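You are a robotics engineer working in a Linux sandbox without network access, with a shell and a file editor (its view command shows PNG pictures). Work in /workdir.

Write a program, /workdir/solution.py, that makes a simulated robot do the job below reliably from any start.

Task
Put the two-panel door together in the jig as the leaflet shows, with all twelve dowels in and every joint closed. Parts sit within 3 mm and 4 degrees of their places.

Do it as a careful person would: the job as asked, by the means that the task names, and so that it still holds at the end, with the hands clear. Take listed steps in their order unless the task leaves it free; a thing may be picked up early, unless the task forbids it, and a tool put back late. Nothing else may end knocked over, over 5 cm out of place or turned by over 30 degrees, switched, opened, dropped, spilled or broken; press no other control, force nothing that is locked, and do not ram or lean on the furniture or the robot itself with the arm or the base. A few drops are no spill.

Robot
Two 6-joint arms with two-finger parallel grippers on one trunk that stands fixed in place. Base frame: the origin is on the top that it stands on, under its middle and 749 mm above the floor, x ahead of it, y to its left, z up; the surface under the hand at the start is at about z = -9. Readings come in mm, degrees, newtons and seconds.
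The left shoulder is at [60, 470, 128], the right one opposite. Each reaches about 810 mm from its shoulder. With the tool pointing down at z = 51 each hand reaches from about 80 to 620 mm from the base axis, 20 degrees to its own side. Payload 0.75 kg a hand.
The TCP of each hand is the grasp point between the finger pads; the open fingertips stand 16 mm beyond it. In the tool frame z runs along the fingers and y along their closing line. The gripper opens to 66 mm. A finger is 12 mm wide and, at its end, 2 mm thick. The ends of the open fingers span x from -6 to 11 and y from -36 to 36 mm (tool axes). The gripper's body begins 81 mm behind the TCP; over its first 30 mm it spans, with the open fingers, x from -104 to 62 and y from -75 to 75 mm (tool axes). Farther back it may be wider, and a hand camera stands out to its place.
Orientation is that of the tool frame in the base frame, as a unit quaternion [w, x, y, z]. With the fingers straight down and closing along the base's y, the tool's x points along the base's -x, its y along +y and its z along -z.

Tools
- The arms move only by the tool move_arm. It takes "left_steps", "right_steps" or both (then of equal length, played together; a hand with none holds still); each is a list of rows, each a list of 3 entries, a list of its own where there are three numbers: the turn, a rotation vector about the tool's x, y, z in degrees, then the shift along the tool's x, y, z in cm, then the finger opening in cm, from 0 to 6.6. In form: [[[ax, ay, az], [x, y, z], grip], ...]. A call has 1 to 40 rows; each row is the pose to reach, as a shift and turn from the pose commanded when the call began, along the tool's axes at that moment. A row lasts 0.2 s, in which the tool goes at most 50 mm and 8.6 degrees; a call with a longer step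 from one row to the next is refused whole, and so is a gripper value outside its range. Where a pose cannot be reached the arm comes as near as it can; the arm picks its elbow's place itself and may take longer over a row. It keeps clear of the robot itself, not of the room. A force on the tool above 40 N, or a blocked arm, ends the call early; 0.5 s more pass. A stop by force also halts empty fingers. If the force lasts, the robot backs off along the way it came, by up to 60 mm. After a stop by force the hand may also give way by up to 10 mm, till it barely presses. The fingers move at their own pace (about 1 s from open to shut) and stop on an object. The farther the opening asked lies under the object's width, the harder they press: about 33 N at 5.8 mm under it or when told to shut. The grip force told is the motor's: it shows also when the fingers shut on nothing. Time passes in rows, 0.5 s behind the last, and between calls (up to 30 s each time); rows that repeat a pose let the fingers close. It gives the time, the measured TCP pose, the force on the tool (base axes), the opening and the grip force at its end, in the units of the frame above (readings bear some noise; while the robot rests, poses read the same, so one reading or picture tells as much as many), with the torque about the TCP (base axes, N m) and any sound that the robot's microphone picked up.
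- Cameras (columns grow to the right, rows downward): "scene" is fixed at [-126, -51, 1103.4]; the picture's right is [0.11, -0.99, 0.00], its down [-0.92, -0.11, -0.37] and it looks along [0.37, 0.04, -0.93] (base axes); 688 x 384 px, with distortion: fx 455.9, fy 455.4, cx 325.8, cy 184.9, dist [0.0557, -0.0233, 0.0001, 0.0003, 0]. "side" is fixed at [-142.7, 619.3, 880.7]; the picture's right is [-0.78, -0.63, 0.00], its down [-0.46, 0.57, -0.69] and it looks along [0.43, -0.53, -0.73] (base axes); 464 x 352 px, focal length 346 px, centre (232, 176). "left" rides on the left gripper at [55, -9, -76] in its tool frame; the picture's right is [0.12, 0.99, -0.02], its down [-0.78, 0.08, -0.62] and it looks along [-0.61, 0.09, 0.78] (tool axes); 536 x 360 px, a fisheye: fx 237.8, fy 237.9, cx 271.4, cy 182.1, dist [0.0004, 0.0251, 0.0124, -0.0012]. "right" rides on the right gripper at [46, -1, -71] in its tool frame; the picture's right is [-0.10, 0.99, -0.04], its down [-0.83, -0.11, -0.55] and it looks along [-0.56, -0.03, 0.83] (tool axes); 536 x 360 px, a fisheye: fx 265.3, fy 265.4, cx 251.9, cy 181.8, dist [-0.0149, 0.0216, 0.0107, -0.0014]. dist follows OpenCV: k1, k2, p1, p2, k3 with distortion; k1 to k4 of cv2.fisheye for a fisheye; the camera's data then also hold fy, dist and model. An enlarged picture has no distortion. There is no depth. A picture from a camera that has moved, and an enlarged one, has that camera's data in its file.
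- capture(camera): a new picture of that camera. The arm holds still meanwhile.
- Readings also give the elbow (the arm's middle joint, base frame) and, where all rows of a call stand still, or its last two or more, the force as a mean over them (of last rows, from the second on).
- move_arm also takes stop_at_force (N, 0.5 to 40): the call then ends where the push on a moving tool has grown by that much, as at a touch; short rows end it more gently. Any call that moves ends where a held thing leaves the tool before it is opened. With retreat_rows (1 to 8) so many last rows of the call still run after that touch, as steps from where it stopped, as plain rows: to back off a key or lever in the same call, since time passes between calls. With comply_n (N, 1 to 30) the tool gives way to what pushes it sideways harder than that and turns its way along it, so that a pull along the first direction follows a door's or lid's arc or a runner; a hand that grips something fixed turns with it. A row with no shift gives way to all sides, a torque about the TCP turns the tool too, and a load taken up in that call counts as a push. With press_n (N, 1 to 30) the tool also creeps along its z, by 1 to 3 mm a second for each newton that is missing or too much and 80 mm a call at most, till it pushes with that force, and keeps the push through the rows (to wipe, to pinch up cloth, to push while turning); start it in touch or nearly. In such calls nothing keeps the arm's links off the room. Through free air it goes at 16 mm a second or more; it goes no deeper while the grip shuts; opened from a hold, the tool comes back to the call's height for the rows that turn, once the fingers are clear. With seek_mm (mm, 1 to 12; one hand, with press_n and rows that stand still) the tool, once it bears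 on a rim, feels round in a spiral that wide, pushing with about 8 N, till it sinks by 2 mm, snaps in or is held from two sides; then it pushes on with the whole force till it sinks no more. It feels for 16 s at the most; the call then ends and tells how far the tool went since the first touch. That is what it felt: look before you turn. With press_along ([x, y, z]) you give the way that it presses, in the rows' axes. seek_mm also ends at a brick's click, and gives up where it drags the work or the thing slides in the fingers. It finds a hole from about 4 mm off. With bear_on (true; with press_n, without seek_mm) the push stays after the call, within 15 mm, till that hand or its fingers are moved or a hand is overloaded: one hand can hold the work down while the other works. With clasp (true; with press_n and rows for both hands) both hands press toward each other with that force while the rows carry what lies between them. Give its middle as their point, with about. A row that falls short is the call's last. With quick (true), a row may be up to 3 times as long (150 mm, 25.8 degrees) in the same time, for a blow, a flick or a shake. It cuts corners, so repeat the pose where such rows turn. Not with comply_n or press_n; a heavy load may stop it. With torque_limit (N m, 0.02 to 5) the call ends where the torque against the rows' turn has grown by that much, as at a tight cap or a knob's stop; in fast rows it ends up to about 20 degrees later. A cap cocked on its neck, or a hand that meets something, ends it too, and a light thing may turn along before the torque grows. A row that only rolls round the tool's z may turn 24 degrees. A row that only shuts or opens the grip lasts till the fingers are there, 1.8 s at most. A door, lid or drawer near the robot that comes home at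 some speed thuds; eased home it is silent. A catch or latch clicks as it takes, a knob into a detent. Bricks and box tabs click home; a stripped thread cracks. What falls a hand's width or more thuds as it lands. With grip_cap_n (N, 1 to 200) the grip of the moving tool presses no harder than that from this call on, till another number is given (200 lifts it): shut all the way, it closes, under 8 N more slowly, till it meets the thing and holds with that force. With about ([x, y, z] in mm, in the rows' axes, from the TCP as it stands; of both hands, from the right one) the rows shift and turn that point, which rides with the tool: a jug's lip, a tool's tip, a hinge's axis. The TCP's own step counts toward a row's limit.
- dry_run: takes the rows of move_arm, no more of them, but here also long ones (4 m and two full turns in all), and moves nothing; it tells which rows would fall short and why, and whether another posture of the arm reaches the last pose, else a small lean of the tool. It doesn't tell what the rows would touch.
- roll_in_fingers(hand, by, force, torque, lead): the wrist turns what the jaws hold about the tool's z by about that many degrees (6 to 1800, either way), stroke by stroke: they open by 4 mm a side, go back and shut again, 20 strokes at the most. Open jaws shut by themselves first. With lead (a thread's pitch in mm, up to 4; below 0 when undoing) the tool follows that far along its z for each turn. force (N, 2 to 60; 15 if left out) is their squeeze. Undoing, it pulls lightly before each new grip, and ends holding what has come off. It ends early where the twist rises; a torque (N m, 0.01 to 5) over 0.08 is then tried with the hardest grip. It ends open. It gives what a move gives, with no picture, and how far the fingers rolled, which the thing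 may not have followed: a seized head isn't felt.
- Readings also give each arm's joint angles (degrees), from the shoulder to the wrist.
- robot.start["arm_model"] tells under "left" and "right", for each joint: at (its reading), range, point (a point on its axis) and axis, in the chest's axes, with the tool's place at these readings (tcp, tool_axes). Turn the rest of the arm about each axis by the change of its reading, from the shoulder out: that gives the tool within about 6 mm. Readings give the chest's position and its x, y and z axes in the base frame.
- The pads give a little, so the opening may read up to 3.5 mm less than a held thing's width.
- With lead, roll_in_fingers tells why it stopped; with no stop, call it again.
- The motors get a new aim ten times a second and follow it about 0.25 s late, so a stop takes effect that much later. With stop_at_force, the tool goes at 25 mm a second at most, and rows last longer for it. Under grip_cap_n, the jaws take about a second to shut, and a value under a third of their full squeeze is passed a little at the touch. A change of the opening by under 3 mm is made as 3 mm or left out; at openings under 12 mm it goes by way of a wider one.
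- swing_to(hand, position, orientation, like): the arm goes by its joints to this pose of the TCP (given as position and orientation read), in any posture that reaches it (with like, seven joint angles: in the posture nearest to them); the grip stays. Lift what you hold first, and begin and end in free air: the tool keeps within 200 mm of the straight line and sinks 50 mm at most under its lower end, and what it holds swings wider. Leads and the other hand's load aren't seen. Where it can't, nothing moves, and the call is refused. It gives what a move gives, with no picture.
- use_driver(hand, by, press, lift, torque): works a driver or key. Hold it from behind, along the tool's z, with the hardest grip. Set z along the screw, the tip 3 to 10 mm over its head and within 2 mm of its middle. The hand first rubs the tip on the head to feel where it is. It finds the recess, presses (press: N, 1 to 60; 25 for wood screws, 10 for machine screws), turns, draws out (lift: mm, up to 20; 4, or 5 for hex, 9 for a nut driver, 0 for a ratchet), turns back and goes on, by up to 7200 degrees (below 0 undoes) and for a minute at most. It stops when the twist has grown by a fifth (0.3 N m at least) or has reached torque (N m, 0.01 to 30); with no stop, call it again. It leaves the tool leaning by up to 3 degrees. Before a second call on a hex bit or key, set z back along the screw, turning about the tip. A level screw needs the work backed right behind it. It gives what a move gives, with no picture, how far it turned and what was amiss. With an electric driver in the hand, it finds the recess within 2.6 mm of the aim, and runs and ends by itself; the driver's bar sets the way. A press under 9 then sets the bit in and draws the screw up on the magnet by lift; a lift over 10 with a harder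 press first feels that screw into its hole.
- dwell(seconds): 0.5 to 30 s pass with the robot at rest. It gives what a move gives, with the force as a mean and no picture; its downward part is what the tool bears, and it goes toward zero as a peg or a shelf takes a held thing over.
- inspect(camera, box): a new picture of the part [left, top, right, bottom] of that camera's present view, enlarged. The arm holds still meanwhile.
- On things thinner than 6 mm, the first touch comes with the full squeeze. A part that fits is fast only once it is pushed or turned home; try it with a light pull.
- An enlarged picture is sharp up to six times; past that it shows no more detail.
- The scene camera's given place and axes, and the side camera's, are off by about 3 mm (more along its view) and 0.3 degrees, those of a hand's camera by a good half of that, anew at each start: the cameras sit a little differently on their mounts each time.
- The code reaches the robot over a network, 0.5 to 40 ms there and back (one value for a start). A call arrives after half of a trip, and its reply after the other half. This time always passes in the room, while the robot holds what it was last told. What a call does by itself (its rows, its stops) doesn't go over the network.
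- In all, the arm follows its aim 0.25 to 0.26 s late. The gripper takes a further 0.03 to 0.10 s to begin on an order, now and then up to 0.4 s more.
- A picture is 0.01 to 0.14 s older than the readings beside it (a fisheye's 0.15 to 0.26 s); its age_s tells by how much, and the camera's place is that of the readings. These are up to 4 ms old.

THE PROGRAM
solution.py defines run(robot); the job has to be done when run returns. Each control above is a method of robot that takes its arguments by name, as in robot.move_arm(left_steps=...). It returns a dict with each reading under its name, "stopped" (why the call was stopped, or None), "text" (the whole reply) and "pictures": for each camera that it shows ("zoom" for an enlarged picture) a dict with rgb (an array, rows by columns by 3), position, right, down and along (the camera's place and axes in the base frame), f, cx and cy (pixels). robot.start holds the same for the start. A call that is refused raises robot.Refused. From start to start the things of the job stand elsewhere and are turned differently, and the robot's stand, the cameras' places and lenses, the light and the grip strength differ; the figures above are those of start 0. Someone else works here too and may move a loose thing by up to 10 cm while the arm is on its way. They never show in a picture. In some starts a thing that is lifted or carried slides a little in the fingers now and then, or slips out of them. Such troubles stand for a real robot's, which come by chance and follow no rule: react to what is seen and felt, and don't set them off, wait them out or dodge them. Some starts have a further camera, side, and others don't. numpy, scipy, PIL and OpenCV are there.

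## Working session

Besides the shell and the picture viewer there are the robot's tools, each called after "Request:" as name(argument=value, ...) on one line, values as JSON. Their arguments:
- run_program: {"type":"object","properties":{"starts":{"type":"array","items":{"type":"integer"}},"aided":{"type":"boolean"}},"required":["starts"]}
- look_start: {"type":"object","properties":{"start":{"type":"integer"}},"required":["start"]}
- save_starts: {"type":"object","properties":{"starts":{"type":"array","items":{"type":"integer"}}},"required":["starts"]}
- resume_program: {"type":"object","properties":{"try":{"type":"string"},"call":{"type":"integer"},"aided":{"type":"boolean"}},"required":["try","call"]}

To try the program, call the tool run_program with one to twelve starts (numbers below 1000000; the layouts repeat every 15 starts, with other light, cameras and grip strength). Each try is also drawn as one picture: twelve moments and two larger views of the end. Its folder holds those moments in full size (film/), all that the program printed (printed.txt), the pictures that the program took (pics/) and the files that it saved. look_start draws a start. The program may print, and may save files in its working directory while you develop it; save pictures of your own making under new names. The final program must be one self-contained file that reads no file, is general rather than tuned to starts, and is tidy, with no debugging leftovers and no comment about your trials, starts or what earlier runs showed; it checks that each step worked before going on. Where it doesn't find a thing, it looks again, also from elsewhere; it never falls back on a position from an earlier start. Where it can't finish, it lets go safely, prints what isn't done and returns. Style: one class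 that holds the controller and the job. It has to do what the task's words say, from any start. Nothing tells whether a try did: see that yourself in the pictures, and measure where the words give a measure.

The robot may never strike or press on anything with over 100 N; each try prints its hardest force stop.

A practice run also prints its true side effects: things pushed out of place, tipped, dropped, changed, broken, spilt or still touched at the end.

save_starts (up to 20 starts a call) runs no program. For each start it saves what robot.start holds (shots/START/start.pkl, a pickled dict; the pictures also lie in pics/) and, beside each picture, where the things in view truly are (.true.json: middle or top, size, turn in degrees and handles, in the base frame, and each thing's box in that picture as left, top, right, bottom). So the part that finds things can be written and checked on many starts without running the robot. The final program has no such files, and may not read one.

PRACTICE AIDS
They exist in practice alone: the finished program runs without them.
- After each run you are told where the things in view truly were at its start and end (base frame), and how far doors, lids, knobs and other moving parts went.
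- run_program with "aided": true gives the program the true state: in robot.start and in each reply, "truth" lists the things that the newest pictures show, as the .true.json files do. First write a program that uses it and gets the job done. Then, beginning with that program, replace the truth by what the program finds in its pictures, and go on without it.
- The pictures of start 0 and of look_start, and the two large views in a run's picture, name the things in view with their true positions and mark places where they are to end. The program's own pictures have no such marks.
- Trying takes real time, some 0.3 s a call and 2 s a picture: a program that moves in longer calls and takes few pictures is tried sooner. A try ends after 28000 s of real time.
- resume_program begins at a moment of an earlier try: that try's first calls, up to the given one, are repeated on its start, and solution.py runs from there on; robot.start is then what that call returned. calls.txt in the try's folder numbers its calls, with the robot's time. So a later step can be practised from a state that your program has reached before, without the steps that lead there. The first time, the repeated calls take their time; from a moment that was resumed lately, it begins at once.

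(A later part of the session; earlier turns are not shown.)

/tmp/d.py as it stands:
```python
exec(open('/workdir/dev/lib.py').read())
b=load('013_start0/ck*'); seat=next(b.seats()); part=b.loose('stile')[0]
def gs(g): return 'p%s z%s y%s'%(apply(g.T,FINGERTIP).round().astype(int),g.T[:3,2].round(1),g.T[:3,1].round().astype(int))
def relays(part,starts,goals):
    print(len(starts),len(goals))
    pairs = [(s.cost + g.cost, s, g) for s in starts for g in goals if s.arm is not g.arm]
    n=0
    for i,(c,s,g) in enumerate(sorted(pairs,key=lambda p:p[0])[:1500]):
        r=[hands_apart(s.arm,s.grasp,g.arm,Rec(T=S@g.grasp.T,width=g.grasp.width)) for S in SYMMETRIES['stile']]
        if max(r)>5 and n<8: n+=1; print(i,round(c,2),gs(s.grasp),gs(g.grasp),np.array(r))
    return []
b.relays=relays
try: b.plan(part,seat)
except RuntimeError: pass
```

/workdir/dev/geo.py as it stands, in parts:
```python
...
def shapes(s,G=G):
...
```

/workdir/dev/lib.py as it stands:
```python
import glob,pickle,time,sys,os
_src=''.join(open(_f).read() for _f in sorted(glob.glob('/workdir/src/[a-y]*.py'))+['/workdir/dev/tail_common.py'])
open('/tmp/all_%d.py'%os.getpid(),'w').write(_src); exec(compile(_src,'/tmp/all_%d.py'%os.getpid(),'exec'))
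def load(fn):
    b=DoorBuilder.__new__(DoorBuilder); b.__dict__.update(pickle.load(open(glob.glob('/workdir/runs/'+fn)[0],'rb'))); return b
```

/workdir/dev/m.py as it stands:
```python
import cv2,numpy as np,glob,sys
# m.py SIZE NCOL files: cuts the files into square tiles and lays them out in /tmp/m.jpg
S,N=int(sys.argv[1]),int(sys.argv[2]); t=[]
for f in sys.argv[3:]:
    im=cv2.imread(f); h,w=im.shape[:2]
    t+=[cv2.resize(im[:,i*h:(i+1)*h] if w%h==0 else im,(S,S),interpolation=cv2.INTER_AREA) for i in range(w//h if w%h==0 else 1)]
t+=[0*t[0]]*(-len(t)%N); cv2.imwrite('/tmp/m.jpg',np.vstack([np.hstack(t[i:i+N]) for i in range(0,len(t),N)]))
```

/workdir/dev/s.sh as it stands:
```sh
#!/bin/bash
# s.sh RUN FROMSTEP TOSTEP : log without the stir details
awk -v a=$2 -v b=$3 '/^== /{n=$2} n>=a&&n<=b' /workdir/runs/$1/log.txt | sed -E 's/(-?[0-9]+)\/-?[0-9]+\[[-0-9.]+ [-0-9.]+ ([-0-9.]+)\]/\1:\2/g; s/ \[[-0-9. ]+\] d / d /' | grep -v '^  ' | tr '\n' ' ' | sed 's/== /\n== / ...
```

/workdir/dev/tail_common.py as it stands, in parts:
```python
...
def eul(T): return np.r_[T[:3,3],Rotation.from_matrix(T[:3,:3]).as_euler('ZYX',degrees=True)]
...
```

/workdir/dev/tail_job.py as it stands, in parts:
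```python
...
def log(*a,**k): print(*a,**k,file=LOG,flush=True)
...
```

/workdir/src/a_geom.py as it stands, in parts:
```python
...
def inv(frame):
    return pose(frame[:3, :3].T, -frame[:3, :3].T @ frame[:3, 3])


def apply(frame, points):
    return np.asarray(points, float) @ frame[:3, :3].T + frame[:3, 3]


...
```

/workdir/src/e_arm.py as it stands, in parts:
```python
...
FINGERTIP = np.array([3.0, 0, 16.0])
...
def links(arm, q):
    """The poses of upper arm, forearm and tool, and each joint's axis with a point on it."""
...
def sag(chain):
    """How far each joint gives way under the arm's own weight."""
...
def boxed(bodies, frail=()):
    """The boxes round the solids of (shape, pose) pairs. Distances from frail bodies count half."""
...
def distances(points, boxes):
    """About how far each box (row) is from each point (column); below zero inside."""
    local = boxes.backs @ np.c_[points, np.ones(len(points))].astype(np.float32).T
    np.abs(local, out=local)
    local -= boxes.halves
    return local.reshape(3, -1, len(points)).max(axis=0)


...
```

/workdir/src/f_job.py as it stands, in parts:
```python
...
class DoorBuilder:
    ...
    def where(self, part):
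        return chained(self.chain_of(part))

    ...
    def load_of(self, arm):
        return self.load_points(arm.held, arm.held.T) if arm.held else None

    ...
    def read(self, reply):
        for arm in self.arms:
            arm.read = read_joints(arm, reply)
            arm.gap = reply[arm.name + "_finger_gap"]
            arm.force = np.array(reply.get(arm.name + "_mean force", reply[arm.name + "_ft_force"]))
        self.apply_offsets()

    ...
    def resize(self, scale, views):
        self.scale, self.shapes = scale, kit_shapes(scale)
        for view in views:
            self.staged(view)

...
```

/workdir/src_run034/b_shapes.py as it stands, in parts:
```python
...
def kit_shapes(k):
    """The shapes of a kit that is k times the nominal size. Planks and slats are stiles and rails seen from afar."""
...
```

```bash
cd /workdir; for s in 119 121; do echo "--- $s"; cat runs/042_start$s/printed.txt | cut -c1-200 | head -30; done; dev/s.sh 042_start119 7 7 | cut -c1-1500; ls runs/042_start119 | grep ck_ | sort -t_ -k2 -n | tr '\n' ' '; ls runs/042_start119 | head -5
```

```text
--- 119
   #564 stopped in row 7 (left hand): the held thing left the tool; the commanded pose is now the measured one
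Setback: the left arm was stopped: stopped in row 7 (left hand): the held thing left the tool; the commanded pose is now the measured one.
Setback: the twin is not in the fingers.
Setback: the twin is not in the fingers.
Setback: the twin has shifted in the fingers.
Setback: the twin has shifted in the fingers.
Setback: the twin does not stand in its place.
Setback: the twin does not stand in its place.
Setback: the twin does not stand in its place.
Setback: the twin does not stand in its place.
Setback: the twin does not stand in its place.
Setback: the twin does not stand in its place.
Setback: the twin does not stand in its place.
Setback: the twin does not stand in its place.
Setback: the twin does not stand in its place.
Setback: the twin does not stand in its place.
Setback: the twin does not stand in its place.
Setback: the twin does not stand in its place.
Setback: the twin does not stand in its place.
(setback or f"the {seat.kind} does not go home")
RuntimeError: the twin does not stand in its place

done 7 real 2041 cpu 193
--- 121
   #1190 heard: thud, thud | stopped in row 9 (left hand): the held thing left the tool; the commanded pose is now the measured one
Setback: the left arm was stopped: stopped in row 9 (left hand): the held thing left the tool; the commanded pose is now the measured one.
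Setback: the stile has shifted in the fingers.
Setback: the stile has shifted in the fingers.
Setback: the stile has shifted in the fingers.
Setback: the stile has shifted in the fingers.
Setback: the stile has shifted in the fingers.
Setback: the stile has shifted in the fingers.
Setback: the stile has shifted in the fingers.
Setback: the stile has shifted in the fingers.
Setback: the stile has shifted in the fingers.
Setback: the stile has shifted in the fingers.
Setback: the stile has shifted in the fingers.
Setback: the stile has shifted in the fingers.
Setback: the stile has shifted in the fingers.
Setback: the stile has shifted in the fingers.
Setback: the stile is not in the fingers.
Setback: the stile has shifted in the fingers.
(setback or f"the {seat.kind} does not go home")
RuntimeError: the stile has shifted in the fingers

done 18 real 4549 cpu 320

== 7 twin t=1812  #560 take 0.97 d [0 0.7 -0.9 0.2 0.1 -0.2]  SETBACK #564 the left arm was stopped: stopped in row 7 (left hand): the held thing left the tool; the commanded pose is now the measured one ['advance', 'advance', 'pick', 'glide', 'follow'] feet [-13.2 -12.9] A[0 2 0.] A[0 0 0.]  #574 hand_over 0.58 d [-0.9 -2.9 -1.7 -2 -0.7 -1.2]  SETBACK #577 the twin is not in the fingers ['advance', 'advance', 'hand_over', 'close_on'] feet [72.9 65.1]  #587 hand_over 0.55 d [0 0.6 1.8 0.1 -0.3 1.]  SETBACK #592 the twin is not in the fingers ['advance', 'advance', 'hand_over', 'close_on'] feet [76.1 69.1]  #606 put 0.42 d [0.7 9.9 -8.5 10.6 0.2 -0.6]  SETBACK #606 the twin has shifted in the fingers ['advance', 'advance', 'put'] feet [10.3 10.]  #614 put 0.51 d [0.1 9.2 5.6 11.1 -0.1 0.6] m95 m97 feet [25.8 25.7] 0:2.5 0:-4.4  #624 put 0.56 d [0.4 12.5 7.5 9.5 -0.1 0.3] m93 m97 feet [5.3 5.3] 0:3.7 0:-4.7  #633 put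 0.49 d [-0.2 5.3 -12.4 -5.2 -1.3 -0.4]  SETBACK #633 the twin has shifted in the fingers ['advance', 'advance', 'put'] feet [-16.3 -15.6]  #642 standing 0.39 d [1 -5.8 14.6 5.4 0.8 0.9] stands [[-1 2.8 15.2]] m73 m72  SETBACK #642 the twin does not stand in its place ['advance', 'advance', 'press_home', 'standing']  #648 standing 0.28 d [-0.4 0.2 -0.5 -0.3 -0.5 0.1] stands [[-2.1 3.5 14.7]] m96 m93  SETBACK #648 the twin does not stand in its place ['advance', 'advance', 'press_home', 'standing']  #653 standing 0.39 d [-1 -6.5 2.1 1.1 -1 -1.8] stands [[-4.8 -4.7 16
ck_46.pkl ck_53.pkl ck_65.pkl ck_88.pkl ck_92.pkl ck_101.pkl ck_124.pkl ck_149.pkl ck_158.pkl ck_168.pkl ck_215.pkl ck_237.pkl ck_243.pkl ck_256.pkl ck_290.pkl ck_313.pkl ck_323.pkl ck_331.pkl ck_376.pkl ck_404.pkl ck_432.pkl ck_440.pkl ck_451.pkl ck_480.pkl ck_486.pkl ck_499.pkl ck_526.pkl ck_550.pkl ck_557.pkl ck_729.pkl 0049_take.jpg
0060_hand_over.jpg
0072_put.jpg
0081_put.jpg
0092_standing.jpg
```

```bash
cd /workdir; dev/s.sh 042_start121 18 18 | cut -c1-2000; sed -n 1180,1196p runs/042_start121/calls.txt | cut -c1-160; ls runs/042_start121/*.png runs/042_start121/film | head -20
```

```text
== 18 stile t=3594  #1182 take 0.97 d [0 0.2 0.3 0 0.1 -0.] ck1186  SETBACK #1190 the left arm was stopped: stopped in row 9 (left hand): the held thing left the tool; the commanded pose is now the measured one ['advance', 'advance', 'hand_over', 'travel', 'go', 'follow'] feet [104.7 304.1] A[0 -1 2.]  #1198 hand_over 0.35 d [-7.7 -12.9 0 -0.1 -0.1 -13.]  SETBACK #1198 the stile has shifted in the fingers ['advance', 'advance', 'hand_over'] feet [233.4 26.4]  #1206 hand_over 0.39 d [-1.3 -1.9 -0.4 -0.1 0.6 12.9]  SETBACK #1206 the stile has shifted in the fingers ['advance', 'advance', 'hand_over'] feet [54.1 45.3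] A[-1 -1 -3.]  #1227 put 0.25 d [2.4 3.4 -0.2 -0.3 0.1 11.8]  SETBACK #1227 the stile has shifted in the fingers ['advance', 'advance', 'put'] feet [20 13.2]  #1245 put 0.21 d [0.1 -0.9 0 1.1 0 0.1]  SETBACK #1245 the stile has shifted in the fingers ['advance', 'advance', 'put'] feet [16.2 15.8]  #1269 put 0.21 d [6.1 8.8 -0.1 0.6 0.1 3.7]  SETBACK #1269 the stile has shifted in the fingers ['advance', 'advance', 'put'] feet [15.4 14.9] A[0 0 0.]  #1288 put 0.24 d [3.2 -2 -0.4 -0.2 0.8 11.5]  SETBACK #1288 the stile has shifted in the fingers ['advance', 'advance', 'put'] feet [15.6 16.1]  #1303 put 0.24 d [0.1 -0.3 0.3 -0.2 -0.3 0.2]  SETBACK #1303 the stile has shifted in the fingers ['advance', 'advance', 'put'] feet [18.4 14.9]  #1318 put 0.24 d [2.3 -0.9 -0.2 -0.6 0.2 11.7]  SETBACK #1318 the stile has shifted in the fingers ['advance', 'advance', 'put'] feet [19.5 13.1]  #1334 put 0.26 d [-6.8 5.2 0.5 1 0.1 12.1]  SETBACK #1334 the stile has shifted in the fingers ['advance', 'advance', 'put'] feet [19.2 13.4]  #1349 put 0.32 d [-6.1 14.4 -0.7 0 0.2 5.9]  SETBACK #1349 the stile has shifted in the fingers ['advance', 'advance', 'put'] feet [19 12.3]  #1358 hand_over 0.37 d [8.9 8.2 0 0.6 0.4 -12.1]  SETBACK #1358 the stile has shifted in the fingers ['advance', 'advance', 'hand_over'] feet [99.2 131.4] A[0 0 0.]  #1376 put 0.30 d [0.3 -0.7 0.3 1.9 0
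1180 3605.5 s move_arm
1181 3607.2 s move_arm
1182 3607.3 s inspect
1183 3609.2 s move_arm
1184 3611.3 s move_arm
1185 3612.7 s move_arm
1186 3615.2 s move_arm
1187 3624.7 s move_arm
1188 3628.4 s move_arm
1189 3637.5 s move_arm
1190 3639.8 s move_arm
1191 3644.6 s move_arm
1192 3645.4 s swing_to
1193 3646.5 s move_arm
1194 3655.4 s move_arm
1195 3664.0 s move_arm
1196 3665.3 s move_arm
runs/042_start121/film.png

runs/042_start121/film:
00_0s.png
01_93s.png
02_223s.png
03_452s.png
04_880s.png
05_1224s.png
06_1683s.png
07_2313s.png
08_3170s.png
09_3715s.png
10_4339s.png
11_4598s.png
```

```bash
cd /workdir; python3 - <<'E'
import pickle,numpy as np
for r,lo,hi,key in (('119',556,575,'rail'),('121',1180,1200,'')):
    tr=pickle.load(open(f'runs/042_start{r}/truth.pkl','rb')); print(len(tr))
E
python3 dev/m.py 640 2 runs/042_start121/film/08_3170s.png runs/042_start121/film/09_3715s.png runs/042_start121/film/10_4339s.png runs/042_start121/film/11_4598s.png; python3 - <<'E'
import pickle,numpy as np
np.set_printoptions(precision=1,suppress=True)
for r,lo,hi in (('119',558,570),('121',1183,1196)):
    f=open(f'/workdir/runs/042_start{r}/raw.pkl','rb')
    while 1:
        try: d=pickle.load(f)
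        except EOFError: break
        if lo<=d['n']<=hi: print(d['n'],d['arm'],d['by'],'gap',d['gap'],d['f'],len(d.get('aims',[])),d.get('stop'))
E
```

```text
0
0
558 left ['set_grip', 'take'] gap 56.9 [ 1.1 -2.2  1.4] 2 None
559 left ['follow', 'go'] gap 56.9 [ 3.9 -1.2 -0.6] 38 None
561 left ['follow', 'glide'] gap 56.9 [0.9 0.2 1.9] 5 None
562 left ['follow', 'glide'] gap 56.9 [ 0.7 -0.2  1.9] 8 None
563 left ['set_grip', 'close_on'] gap 41.2 [-0.8 -0.2  3. ] 2 None
564 left ['follow', 'glide'] gap 0.0 [-0.3 -0.6  1.2] 10 stopped in row 7 (left hand): the held thing left the tool; the commanded pose is now the measured one
565 right ['set_grip', 'regroup'] gap 10.9 [-0.7 -0.7 -0.3] 2 None
567 right ['follow', 'go'] gap 10.9 [-0.3  0.6  2.2] 69 None
568 right ['anchor', ''] gap 10.9 [0.4 2.4 2.3] 0 None
569 left ['follow', 'go'] gap 0.0 [-2.7  4.2 -0.7] 27 None
570 left ['anchor', ''] gap 0.0 [-2.7  3.8 -1.6] 0 None
1183 left ['follow', 'glide'] gap 54.6 [ 0.5 -0.9  2.4] 5 None
1184 left ['follow', 'glide'] gap 54.6 [ 0.3 -1.1  2.7] 8 None
1185 left ['set_grip', 'close_on'] gap 39.0 [-0.1 -0.5  3.6] 2 None
1186 left ['follow', 'glide'] gap 38.7 [-0.1 -0.1 -4.4] 10 None
1188 right ['follow', 'go'] gap 17.4 [1.1 1.9 0.8] 56 None
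1190 left ['follow', 'go'] gap 0.0 [ 0.8 -0.9  3. ] 71 stopped in row 9 (left hand): the held thing left the tool; the commanded pose is now the measured one
1191 left ['follow', 'go'] gap 0.0 [-1.2  4.6 -3.4] 19 None
1192 left ['anchor', ''] gap 0.0 [-1.5  5.1 -3.9] 0 None
1193 right ['set_grip', 'hand_over'] gap 23.4 [-0.1  1.7  0.6] 2 None
1196 right ['follow', 'go'] gap 23.4 [-0.4 -3.6 -2.5] 84 None
```

View /tmp/m.jpg

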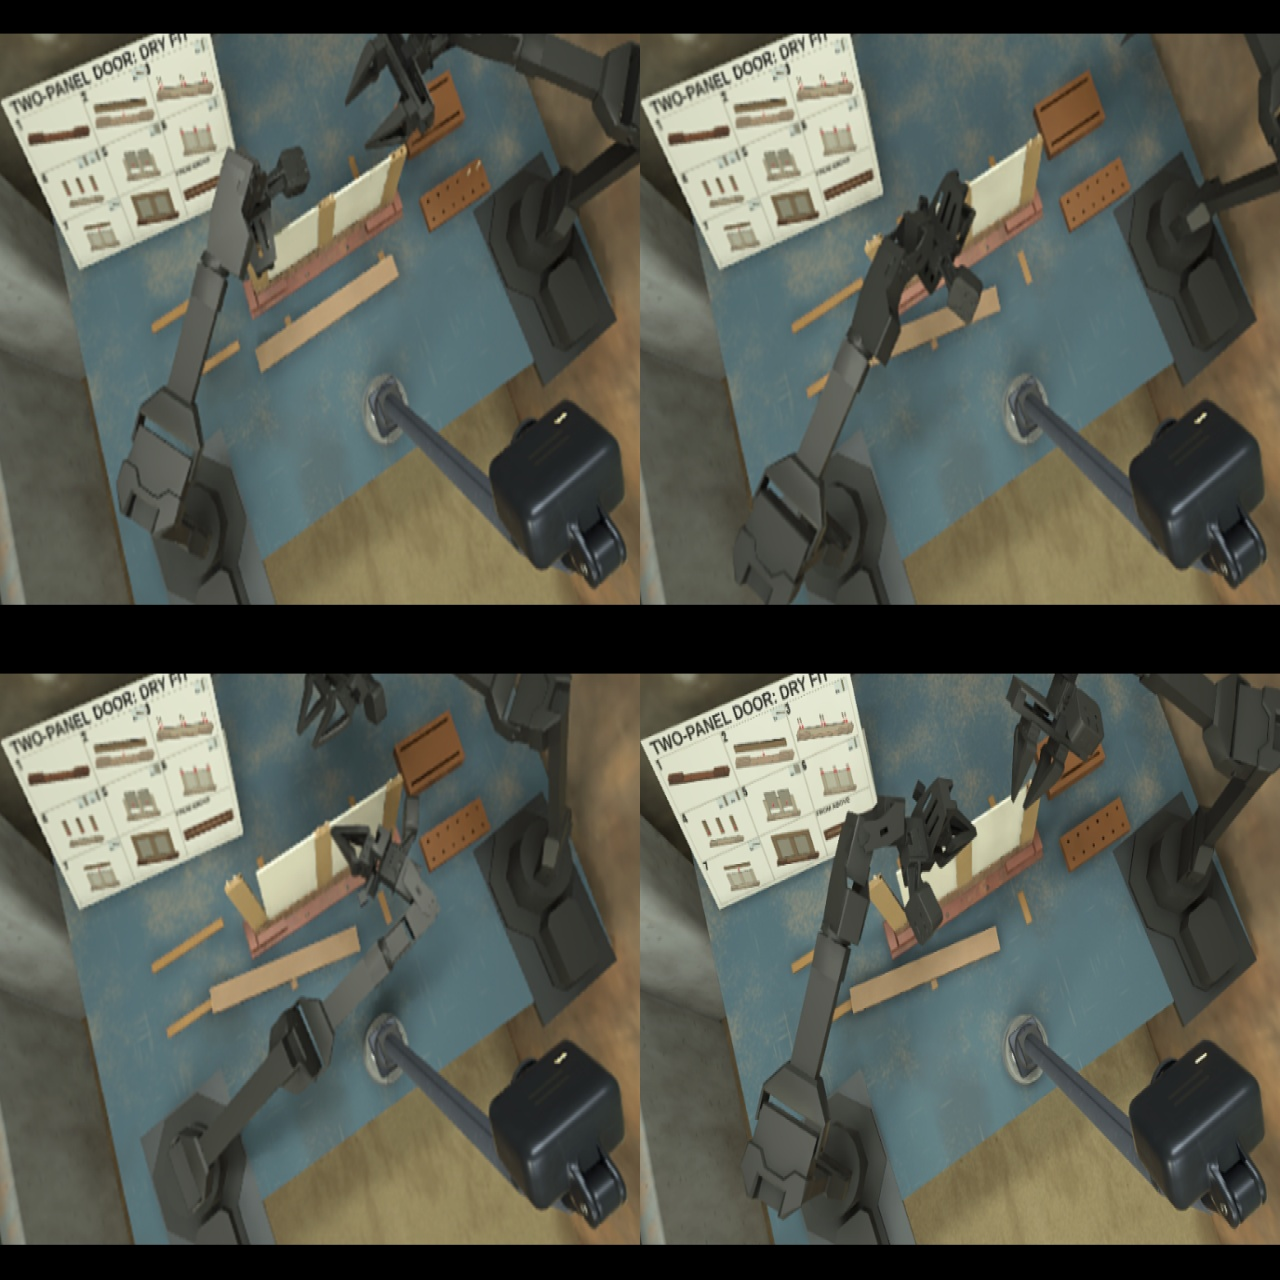

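```bash
cd /workdir; cat > /tmp/t.py <<'E'
exec(open('/workdir/dev/lib.py').read())
b=load('042_start121/ck_1186*'); b.shapes=kit_shapes(b.scale)
f=open('/workdir/runs/042_start121/raw.pkl','rb'); R={}
while 1:
    try: d=pickle.load(f); R[d['n']]=d
    except EOFError: break
d=R[1190]; arm=b.left; part=arm.held
print('in hand',eul(part.T),'grasp cost',arm.grasp.cost, 'tip in part',apply(inv(part.T),FINGERTIP))
print('door',eul(b.door.T))
door=boxed([(b.shapes[p.kind],b.where(p)) for p in b.parts if p.seat])
for i,a in enumerate(d['aims']):
    if i%3==0 or 44<i<54:
        q=a+arm.offsets+sag(links(arm,a)); T=links(arm,q).tool
        pts=apply(T,b.load_of(arm))
        ends=apply(T@part.T,[(-190,0,0),(190,0,0)])
        print(i,T[:3,3].round(),'z',T[:3,2].round(2),'y',T[:3,1].round(2),ends.round().ravel(),'door %.0f'%distances(pts,door).min())
T=links(arm,d['r']+arm.offsets).tool; print('stop',T[:3,3])
E
python3 /tmp/t.py; cat src/e_arm.py | sed -n 150,234p
```

```text
in hand [-24.32   0.    19.6  180.   -15.12 -90.  ] grasp cost 0.5986699991184863 tip in part [-27.31  -3.65  -0.  ]
door [296.12   4.93   4.84  85.3    0.01  -0.12]
0 [199.  74.  70.] z [-0.03 -0.27 -0.96] y [ 0.99 -0.11  0.  ] [ 216.  235.   57.  176. -143.   59.] door 74
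3 [189.  75.  77.] z [-0.07 -0.26 -0.96] y [ 1.   -0.08 -0.05] [ 202.  235.   64.  170. -143.   65.] door 86
6 [178.  77.  84.] z [-0.12 -0.25 -0.96] y [ 0.99 -0.03 -0.12] [ 181.  238.   72.  170. -142.   71.] door 88
9 [166.  79.  92.] z [-0.18 -0.25 -0.95] y [ 0.98  0.03 -0.19] [ 160.  240.   82.  169. -139.   76.] door 90
12 [152.  82. 102.] z [-0.24 -0.24 -0.94] y [ 0.96  0.08 -0.27] [ 137.  243.   96.  165. -136.   81.] door 93
15 [133.  85. 117.] z [-0.33 -0.24 -0.91] y [ 0.91  0.16 -0.37] [ 106.  245.  118.  158. -130.   88.] door 102
18 [107.  90. 141.] z [-0.46 -0.23 -0.86] y [ 0.83  0.24 -0.5 ] [  69.  247.  154.  143. -122.   98.] door 117
21 [ 85.  93. 169.] z [-0.57 -0.24 -0.79] y [ 0.72  0.32 -0.62] [  38.  246.  195.  129. -113.  112.] door 134
24 [ 96.  80. 193.] z [-0.53 -0.31 -0.79] y [ 0.71  0.35 -0.61] [  38.  230.  211.  156. -125.  147.] door 108
27 [107.  79. 228.] z [-0.44 -0.36 -0.82] y [ 0.81  0.23 -0.54] [  59.  234.  222.  156. -134.  212.] door 106
30 [121.  82. 277.] z [-0.32 -0.45 -0.83] y [ 0.91  0.1  -0.41] [  88.  236.  242.  155. -134.  297.] door 106
33 [136.  91. 330.] z [-0.19 -0.54 -0.82] y [ 0.97  0.01 -0.23] [ 120.  241.  271.  151. -121.  382.] door 123
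36 [149. 109. 387.] z [-0.05 -0.63 -0.77] y [ 1.   -0.04 -0.03] [151. 251. 309. 144. -95. 466.] door 134
39 [159. 137. 448.] z [ 0.09 -0.72 -0.69] y [ 0.98 -0.04  0.18] [180. 269. 356. 133. -57. 546.] door 129
42 [177. 152. 493.] z [ 0.24 -0.8  -0.55] y [0.92 0.02 0.38] [217. 272. 392. 132. -28. 609.] door 155
45 [207.  86. 457.] z [ 0.28 -0.82 -0.49] y [ 0.86 -0.02  0.51] [267. 201. 360. 137. -89. 569.] door 121
46 [215.  69. 446.] z [ 0.29 -0.83 -0.47] y [ 0.83 -0.02  0.56] [ 282.  182.  351.  137. -103.  556.] door 111
47 [223.  53. 434.] z [ 0.31 -0.84 -0.44] y [ 0.8  -0.03  0.6 ] [ 297.  164.  342.  137. -117.  542.] door 102
48 [231.  38. 422.] z [ 0.32 -0.85 -0.41] y [ 0.76 -0.03  0.65] [ 311.  147.  333.  136. -129.  526.] door 92
49 [237.  24. 409.] z [ 0.33 -0.86 -0.39] y [ 0.72 -0.03  0.69] [ 324.  131.  324.  134. -141.  510.] door 83
50 [243.  12. 396.] z [ 0.34 -0.87 -0.36] y [ 0.68 -0.04  0.73] [ 336.  116.  315.  132. -151.  492.] door 73
51 [245.   4. 372.] z [ 0.34 -0.86 -0.39] y [ 0.65 -0.08  0.75] [ 343.  110.  299.  128. -161.  456.] door 57
52 [244.   1. 366.] z [ 0.33 -0.84 -0.42] y [ 0.62 -0.14  0.77] [ 347.  109.  303.  119. -165.  435.] door 60
53 [243.  -0. 355.] z [ 0.33 -0.82 -0.46] y [ 0.58 -0.21  0.79] [ 351.  108.  303.  112. -167.  408.] door 59
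54 [242.  -1. 344.] z [ 0.33 -0.8  -0.5 ] y [ 0.55 -0.27  0.79] [ 355.  107.  303.  104. -167.  382.] door 59
57 [240.  -3. 315.] z [ 0.32 -0.73 -0.6 ] y [ 0.44 -0.45  0.78] [ 364.  101.  305.   87. -160.  310.] door 60
60 [239.   5. 297.] z [ 0.33 -0.66 -0.68] y [ 0.35 -0.58  0.73] [ 369.  101.  311.   79. -139.  258.] door 48
63 [241.  15. 321.] z [ 0.36 -0.66 -0.66] y [ 0.21 -0.63  0.75] [ 375.  100.  354.   78. -117.  257.] door 66
66 [244.  18. 371.] z [ 0.42 -0.71 -0.56] y [ 0.01 -0.62  0.79] [ 376.   93.  428.   84. -101.  280.] door 95
69 [245.  24. 402.] z [ 0.45 -0.74 -0.5 ] y [-0.1  -0.6   0.79] [372.  95. 472.  92. -91. 296.] door 107
stop [228.    48.4  434.68]
    local = boxes.backs @ np.c_[points, np.ones(len(points))].astype(np.float32).T
    np.abs(local, out=local)
    local -= boxes.halves
    return local.reshape(3, -1, len(points)).max(axis=0)


def clearances(arm, q, gap, boxes, load=None):
    """The distances of an arm, with the points that it carries, from each box, from itself and from its waist axis."""
    chain, hand = links(arm, q), hand_of(arm, gap)
    ahead, pads = hand.points, hand.pads
    if load is not None:
        ahead, pads = np.r_[ahead, load], np.r_[pads, np.zeros(len(load))]
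    points = apply(chain.tool, ahead)
    limbs = np.r_[apply(chain.fore, FORE_POINTS), apply(chain.upper, UPPER_POINTS[UPPER_POINTS[:, 2] > 200])]
    itself = boxed([(UPPER_SHAPE, chain.upper), (FORE_SHAPE, chain.fore)])
    pads = np.r_[pads, np.full(len(limbs), 5)].astype(np.float32)
    return np.r_[(distances(np.r_[points, limbs], boxes) - pads).min(axis=1),
                 distances(points[ahead[:, 2] > -134], itself).min() + 10,
                 (chain.points[3] - chain.points[0]) @ np.cross(chain.axes[1], EZ) - 30]


def clearance(arm, q, gap, boxes, load=None):
    return clearances(arm, q, gap, boxes, load).min()


def reach_of(start, end):
    return float(np.linalg.norm((end - start) * LEVERS))


def find_path(start, goal, rooms, rng, wanted):
    """Joint waypoints from start to goal that keep all of rooms(q) at wanted, but for near their ends; or None."""
    ends = [(end, np.minimum(rooms(end), max(rooms(end).min(), wanted / 2)) - 2) for end in (start, goal)]

    def advance(here, there):
        length, gone, last = max(reach_of(here, there), 1e-6), 0.0, here
        while True:
            q = here + (there - here) * min(gone / length, 1)
            needed = np.minimum(*[least + 0.06 * reach_of(q, end) for end, least in ends])
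            spare = (rooms(q) - np.minimum(needed, wanted)).min()
            if spare < 0 or gone >= length:
                return (last, False) if spare < 0 else (there, True)
            gone, last = gone + max(7.0, 0.7 * spare), q

    if advance(start, goal)[1]:
        return [start, goal]
    trees = [[[start]], [[goal]]]
    for attempt in range(500):
        scatter = rng.normal(size=6) * (60 + attempt) / LEVERS - np.array([0, 0.2, 0, 0, 0, 0])
        target, branches = np.clip(start + (goal - start) * rng.uniform(-0.1, 1.1) + scatter, *LIMITS.T), {}
        for side in (attempt % 2, 1 - attempt % 2):
            branch = min(trees[side], key=lambda known: reach_of(known[-1], target))
            target, arrived = advance(branch[-1], target)
            branches[side] = branch + [target]
            if reach_of(branch[-1], target) > 10:
                trees[side].append(branches[side])
        if arrived:
            path = branches[0] + branches[1][-2::-1]
            for _ in range(12):
                i, j = sorted(rng.choice(len(path) - 1, 2, replace=False))
                cut = [path[n] + (path[n + 1] - path[n]) * rng.uniform() for n in (i, j)]
                if advance(*cut)[1]:
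                    path = path[:i + 1] + cut + path[j + 1:]
            return path
    return None


def paced(arm, path, step):
    """Joint angles along a path, one for each row, that ease in and out; step(q) is a row's most in mm."""
    fine = np.concatenate([np.linspace(a, b, int(reach_of(a, b) / 15) + 2)[1:] for a, b in zip(path, path[1:])])
    steps = minimum_filter1d([step(q) for q in fine], 5)
    fine = np.r_[[path[0]], fine]
    tools = [links(arm, q).tool for q in fine]
    twists = np.array([twist_between(a, b) for a, b in zip(tools, tools[1:])])
    costs = np.max([np.linalg.norm(twists[:, :3], axis=1), np.linalg.norm(twists[:, 3:], axis=1) * 330,
                    np.abs(np.diff(fine, axis=0)).max(axis=1) * 280], axis=0)
    marks = np.r_[0, np.cumsum(costs / steps + 1e-9)]
    count = 2
    while True:
        speeds = np.minimum(np.minimum(np.arange(count) + 1, count - np.arange(count) - 0.4) / 3, 1)
        if speeds.sum() >= marks[-1]:
            stations = np.cumsum(speeds) / speeds.sum() * marks[-1]
            return list(np.array([np.interp(stations, marks, column) for column in fine.T]).T)
        count += 1
```

```bash
cd /workdir; grep -H "left the tool\|thud" runs/*/printed.txt | grep -v Setback | cut -c1-150; for s in 115 116 117 118 119 121 122 125 129; do echo "-- $s"; python3 - <<E
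import re
step=None
for l in open('runs/042_start$s/log.txt'):
    m=re.match(r'== (\d+) (\w+)',l)
    if m: step=m.groups()
    m=re.match(r'#(\d+) (put|hand_over|take) ([\d.]+) \[.*?\] d \[(.*?)\]',l)
    if m:
        d=[float(x) for x in m.group(4).split()]
        if float(m.group(3))>0.6 and (max(map(abs,d[:3]))>3 or max(map(abs,d[3:]))>(6 if step[1]=='dowel' else 3.5)): print(step,m.group(1),m.group(2),m.group(3),d)
E
done
```

```text
runs/034_start3/printed.txt:   #850 heard: thud
runs/034_start3/printed.txt:   #884 heard: thud
runs/042_start119/printed.txt:   #564 stopped in row 7 (left hand): the held thing left the tool; the commanded pose is now the measured one
runs/042_start121/printed.txt:   #1190 heard: thud, thud | stopped in row 9 (left hand): the held thing left the tool; the commanded pose is now the m
-- 115
('7', 'twin') 689 hand_over 0.96 [-0.2, -0.3, 0.3, 9.0, 0.0, 0.0]
('10', 'panel') 886 hand_over 0.99 [0.4, -0.2, 1.4, -0.3, 4.0, 0.1]
-- 116
-- 117
-- 118
('14', 'dowel') 917 hand_over 0.88 [-0.8, 0.1, 3.5, 0.3, 0.5, -0.0]
-- 119
-- 121
-- 122
('15', 'dowel') 1212 put 0.97 [-4.2, 2.4, 3.5, 0.3, 0.6, -0.1]
-- 125
-- 129
('15', 'dowel') 818 hand_over 0.86 [1.9, -1.1, 4.6, -1.5, -1.4, 0.0]
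('15', 'dowel') 835 put 0.92 [1.7, 0.5, 4.4, 0.1, 1.9, 0.0]
```

```bash
cd /workdir; for s in 115 116 117 118 122 125 129; do echo -n "$s: "; python3 - <<E
import re
txt=open('runs/042_start$s/log.txt').read()
out=[]
for blk in txt.split('== ')[1:]:
    n=blk.split()[0]
    out.append('%s:%dh%dp%ds%dt'%(n,blk.count(' hand_over '),blk.count(' put '),blk.count(' standing '),blk.count(' take ')))
print(' '.join(out))
E
done; dev/s.sh 042_start129 18 18 | cut -c1-2600; grep -h SETBACK runs/042_start125/log.txt | cut -c1-250
```

```text
115: 0:1h2p1s1t 1:0h2p4s3t 2:0h2p3s2t 3:1h2p2s1t 4:0h2p3s2t 5:0h1p2s1t 6:0h2p2s1t 7:1h2p1s1t 8:1h4p1s1t 9:0h2p1s1t 10:1h2p1s1t 11:0h2p1s1t 12:0h2p2s1t 13:0h1p2s1t 14:1h1p2s1t 15:1h1p3s2t 16:0h1p2s1t 17:0h1p2s1t 18:1h5p2s1t
116: 0:1h2p1s2t 1:0h2p2s1t 2:0h1p1s1t 3:0h2p2s1t 4:0h2p2s1t 5:0h3p2s1t 6:0h2p2s1t 7:1h2p1s1t 8:1h2p1s1t 9:0h2p1s1t 10:1h2p1s1t 11:0h2p1s1t 12:0h2p2s1t 13:0h1p2s1t 14:1h1p2s1t 15:1h1p2s1t 16:0h1p2s1t 17:0h1p2s1t 18:1h5p2s1t
117: 0:1h2p1s1t 1:0h1p1s1t 2:0h2p2s1t 3:0h1p1s1t 4:0h1p1s1t 5:0h1p1s1t 6:0h1p1s1t 7:1h2p1s1t 8:1h3p1s1t 9:0h2p1s1t 10:1h2p1s1t 11:0h2p1s1t 12:0h1p2s1t 13:0h1p2s1t 14:1h1p2s1t 15:1h1p2s1t 16:0h1p2s1t 17:0h1p2s1t 18:1h4p2s1t
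118: 0:1h2p1s2t 1:0h2p1s1t 2:0h2p1s1t 3:0h2p2s2t 4:0h2p2s2t 5:0h1p1s1t 6:0h1p1s1t 7:0h2p1s1t 8:1h2p1s1t 9:0h2p1s1t 10:1h2p2s1t 11:0h2p1s1t 12:0h2p2s1t 13:0h2p2s1t 14:1h1p2s1t 15:1h1p2s1t 16:0h1p2s1t 17:0h1p2s1t 18:1h2p2s1t
122: 0:1h2p1s1t 1:0h2p3s2t 2:0h1p2s1t 3:0h2p3s2t 4:0h2p4s3t 5:0h2p2s1t 6:0h1p2s1t 7:0h2p1s1t 8:1h2p1s1t 9:0h2p1s1t 10:1h2p1s1t 11:0h2p1s1t 12:0h1p6s1t 13:0h1p2s1t 14:1h1p2s1t 15:0h1p3s2t 16:0h1p2s1t 17:0h1p2s1t 18:1h4p2s1t
125: 0:1h2p1s1t 1:0h2p2s1t 2:0h3p1s1t 3:0h1p3s2t 4:0h3p2s2t 5:0h1p1s1t 6:0h1p1s5t 7:1h2p1s1t 8:1h2p1s1t 9:0h2p1s1t 10:1h2p1s1t 11:0h2p1s1t 12:0h1p2s1t 13:0h1p2s1t 14:1h1p1s1t 15:1h2p2s1t 16:0h1p2s1t 17:0h1p2s1t 18:1h2p2s1t
129: 0:1h2p1s1t 1:0h1p1s1t 2:0h2p1s1t 3:0h1p2s2t 4:0h1p1s1t 5:0h2p1s1t 6:0h1p1s1t 7:0h2p1s1t 8:1h2p1s1t 9:0h2p1s1t 10:1h2p1s1t 11:0h2p1s1t 12:0h1p1s1t 13:0h1p2s1t 14:1h1p2s1t 15:1h1p2s1t 16:0h2p2s1t 17:0h1p2s1t 18:1h8p2s1t

== 18 stile t=3258  #1035 take 0.97 d [-0.1 0.2 -0.3 0.1 0 -0.1] ck1039 A[0 0 0.]  #1045 hand_over 0.98 d [0.1 0.4 -0.7 1.4 -0.1 -0.2] ck1051  #1076 put 0.98 d [0.8 -0.1 -0.1 0.3 -0.2 0.1] m85 m91 m85 m81 m95 m95 m92 m94 m94 m80 m85 feet [15.4 14.3] 0:3.8 0:-4.4  #1096 put 0.99 d [0 -0.2 0.2 -0.2 1.3 -0.] m75 m91 m86 m89 m95 m88 m88 m90 m90 m72 m73 feet [-8.2 0.4] 0:3.5 0:0.4 0:5.5 0:-0.4 1:-1. 3:-5.2 A[0 0 0.]  #1124 put 0.98 d [0.3 0 0.2 0 -2.5 -0.] m87 m84 m89 m95 m83 m69 m82 m88 m88 m74 m80 feet [1.3 -13.] 0:6.3 0:-1.4 1:-5.1  #1149 put 0.95 d [-0.5 0.6 -0.3 -0.2 -2.1 -0.2] m76 m89 m70 m91 m92 m64 m69 m90 m76 m79 m63 feet [1.4 -11.2] 0:3.3 0:0.3 0:5.1 0:0.6  #1178 put 0.99 d [0 -0.4 -0.2 -0.1 0.3 0.1] m83 m90 m87 m86 m95 m96 m89 m91 m79 m87 m76 feet [3.3 7.2] 0:3.2 0:-0.6 1:-3.9 A[0 0 0.]  #1198 put 0.97 d [-0.5 0.1 0.1 0.3 -1.7 -0.] m85 m94 m86 m96 m87 m88 m72 m93 m79 m72 m78 feet [1.3 -9.2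] 0:4.7 0:-0.9 1:-4.  #1219 put 0.98 d [0.4 0 0.3 0 -1.7 -0.] m80 m94 m92 m97 m94 m66 m82 m92 m80 m83 m83 feet [1.2 -9.7] 0:4.1 0:1.4 0:2.6 0:1.3  #1244 put 0.99 d [0.6 0 -0.6 -0.3 0.2 -0.] m96 m94 m89 m88 m97 m70 m74 m91 m94 m70 m80 feet [5.4 6.3] 0:2. 0:0.3 0:4.7 0:-0.3 1:-4.8  SETBACK #1251 the stile does not go in ['advance', 'advance', 'put'] feet [-5.1 -4.4]  #1273 standing 0.97 d [-1 -0.1 6.8 -0.4 -0.2 0.] stands [[-0.1 0.9 0.6] [-0.1 1.1 0.6]] m94 m91 m93 m88 m94 m88 m88 m88 m88 m88 m88 0:6.7 0:3.1 0:0.6 0:8. 0:3.8 0:0. 2:1.8 2:1.6 4:1.8 4:1.4 6:1.7 6:1.4 10:1.7 10:1.4 14:1.6 14:1.4 18:1.5 18:1.3 ck1304 A[0 0 0.] A[0 0 -0.]  #1324 standing 0.98 d [0 -0.2 0 0 0 -0.] stands [[-0.1 1.1 0.5] [-0.1 1.3 0.6]] m90 m92 m94 m88 m88 m88 m88 m88 m88 m88 m88 ck1324  
SETBACK #467 the right arm was stopped: out of reach ['advance', 'advance', 'pick', 'take', 'glide', 'follow']
SETBACK #472 the right arm was stopped: out of reach ['advance', 'advance', 'pick', 'take', 'glide', 'follow']
SETBACK #477 the right arm was stopped: out of reach ['advance', 'advance', 'pick', 'take', 'glide', 'follow']
SETBACK #481 the right arm was stopped: out of reach ['advance', 'advance', 'pick', 'take', 'glide', 'follow']
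```

```bash
cd /workdir
cp -r src src_run042; ls shots | tr '\n' ' '; python3 - <<'E'
import cv2,numpy as np,glob
ims=[cv2.resize(cv2.imread(glob.glob(f'/workdir/shots/{k}/pics/*scene.png')[0]),(400,224)) for k in range(15)]
ims.append(ims[0]*0)
cv2.imwrite('/tmp/m.jpg',np.vstack([np.hstack(ims[i:i+4]) for i in range(0,16,4)]))
E
```

```text
0 1 10 11 12 13 14 2 3 4 5 6 7 8 9 
```

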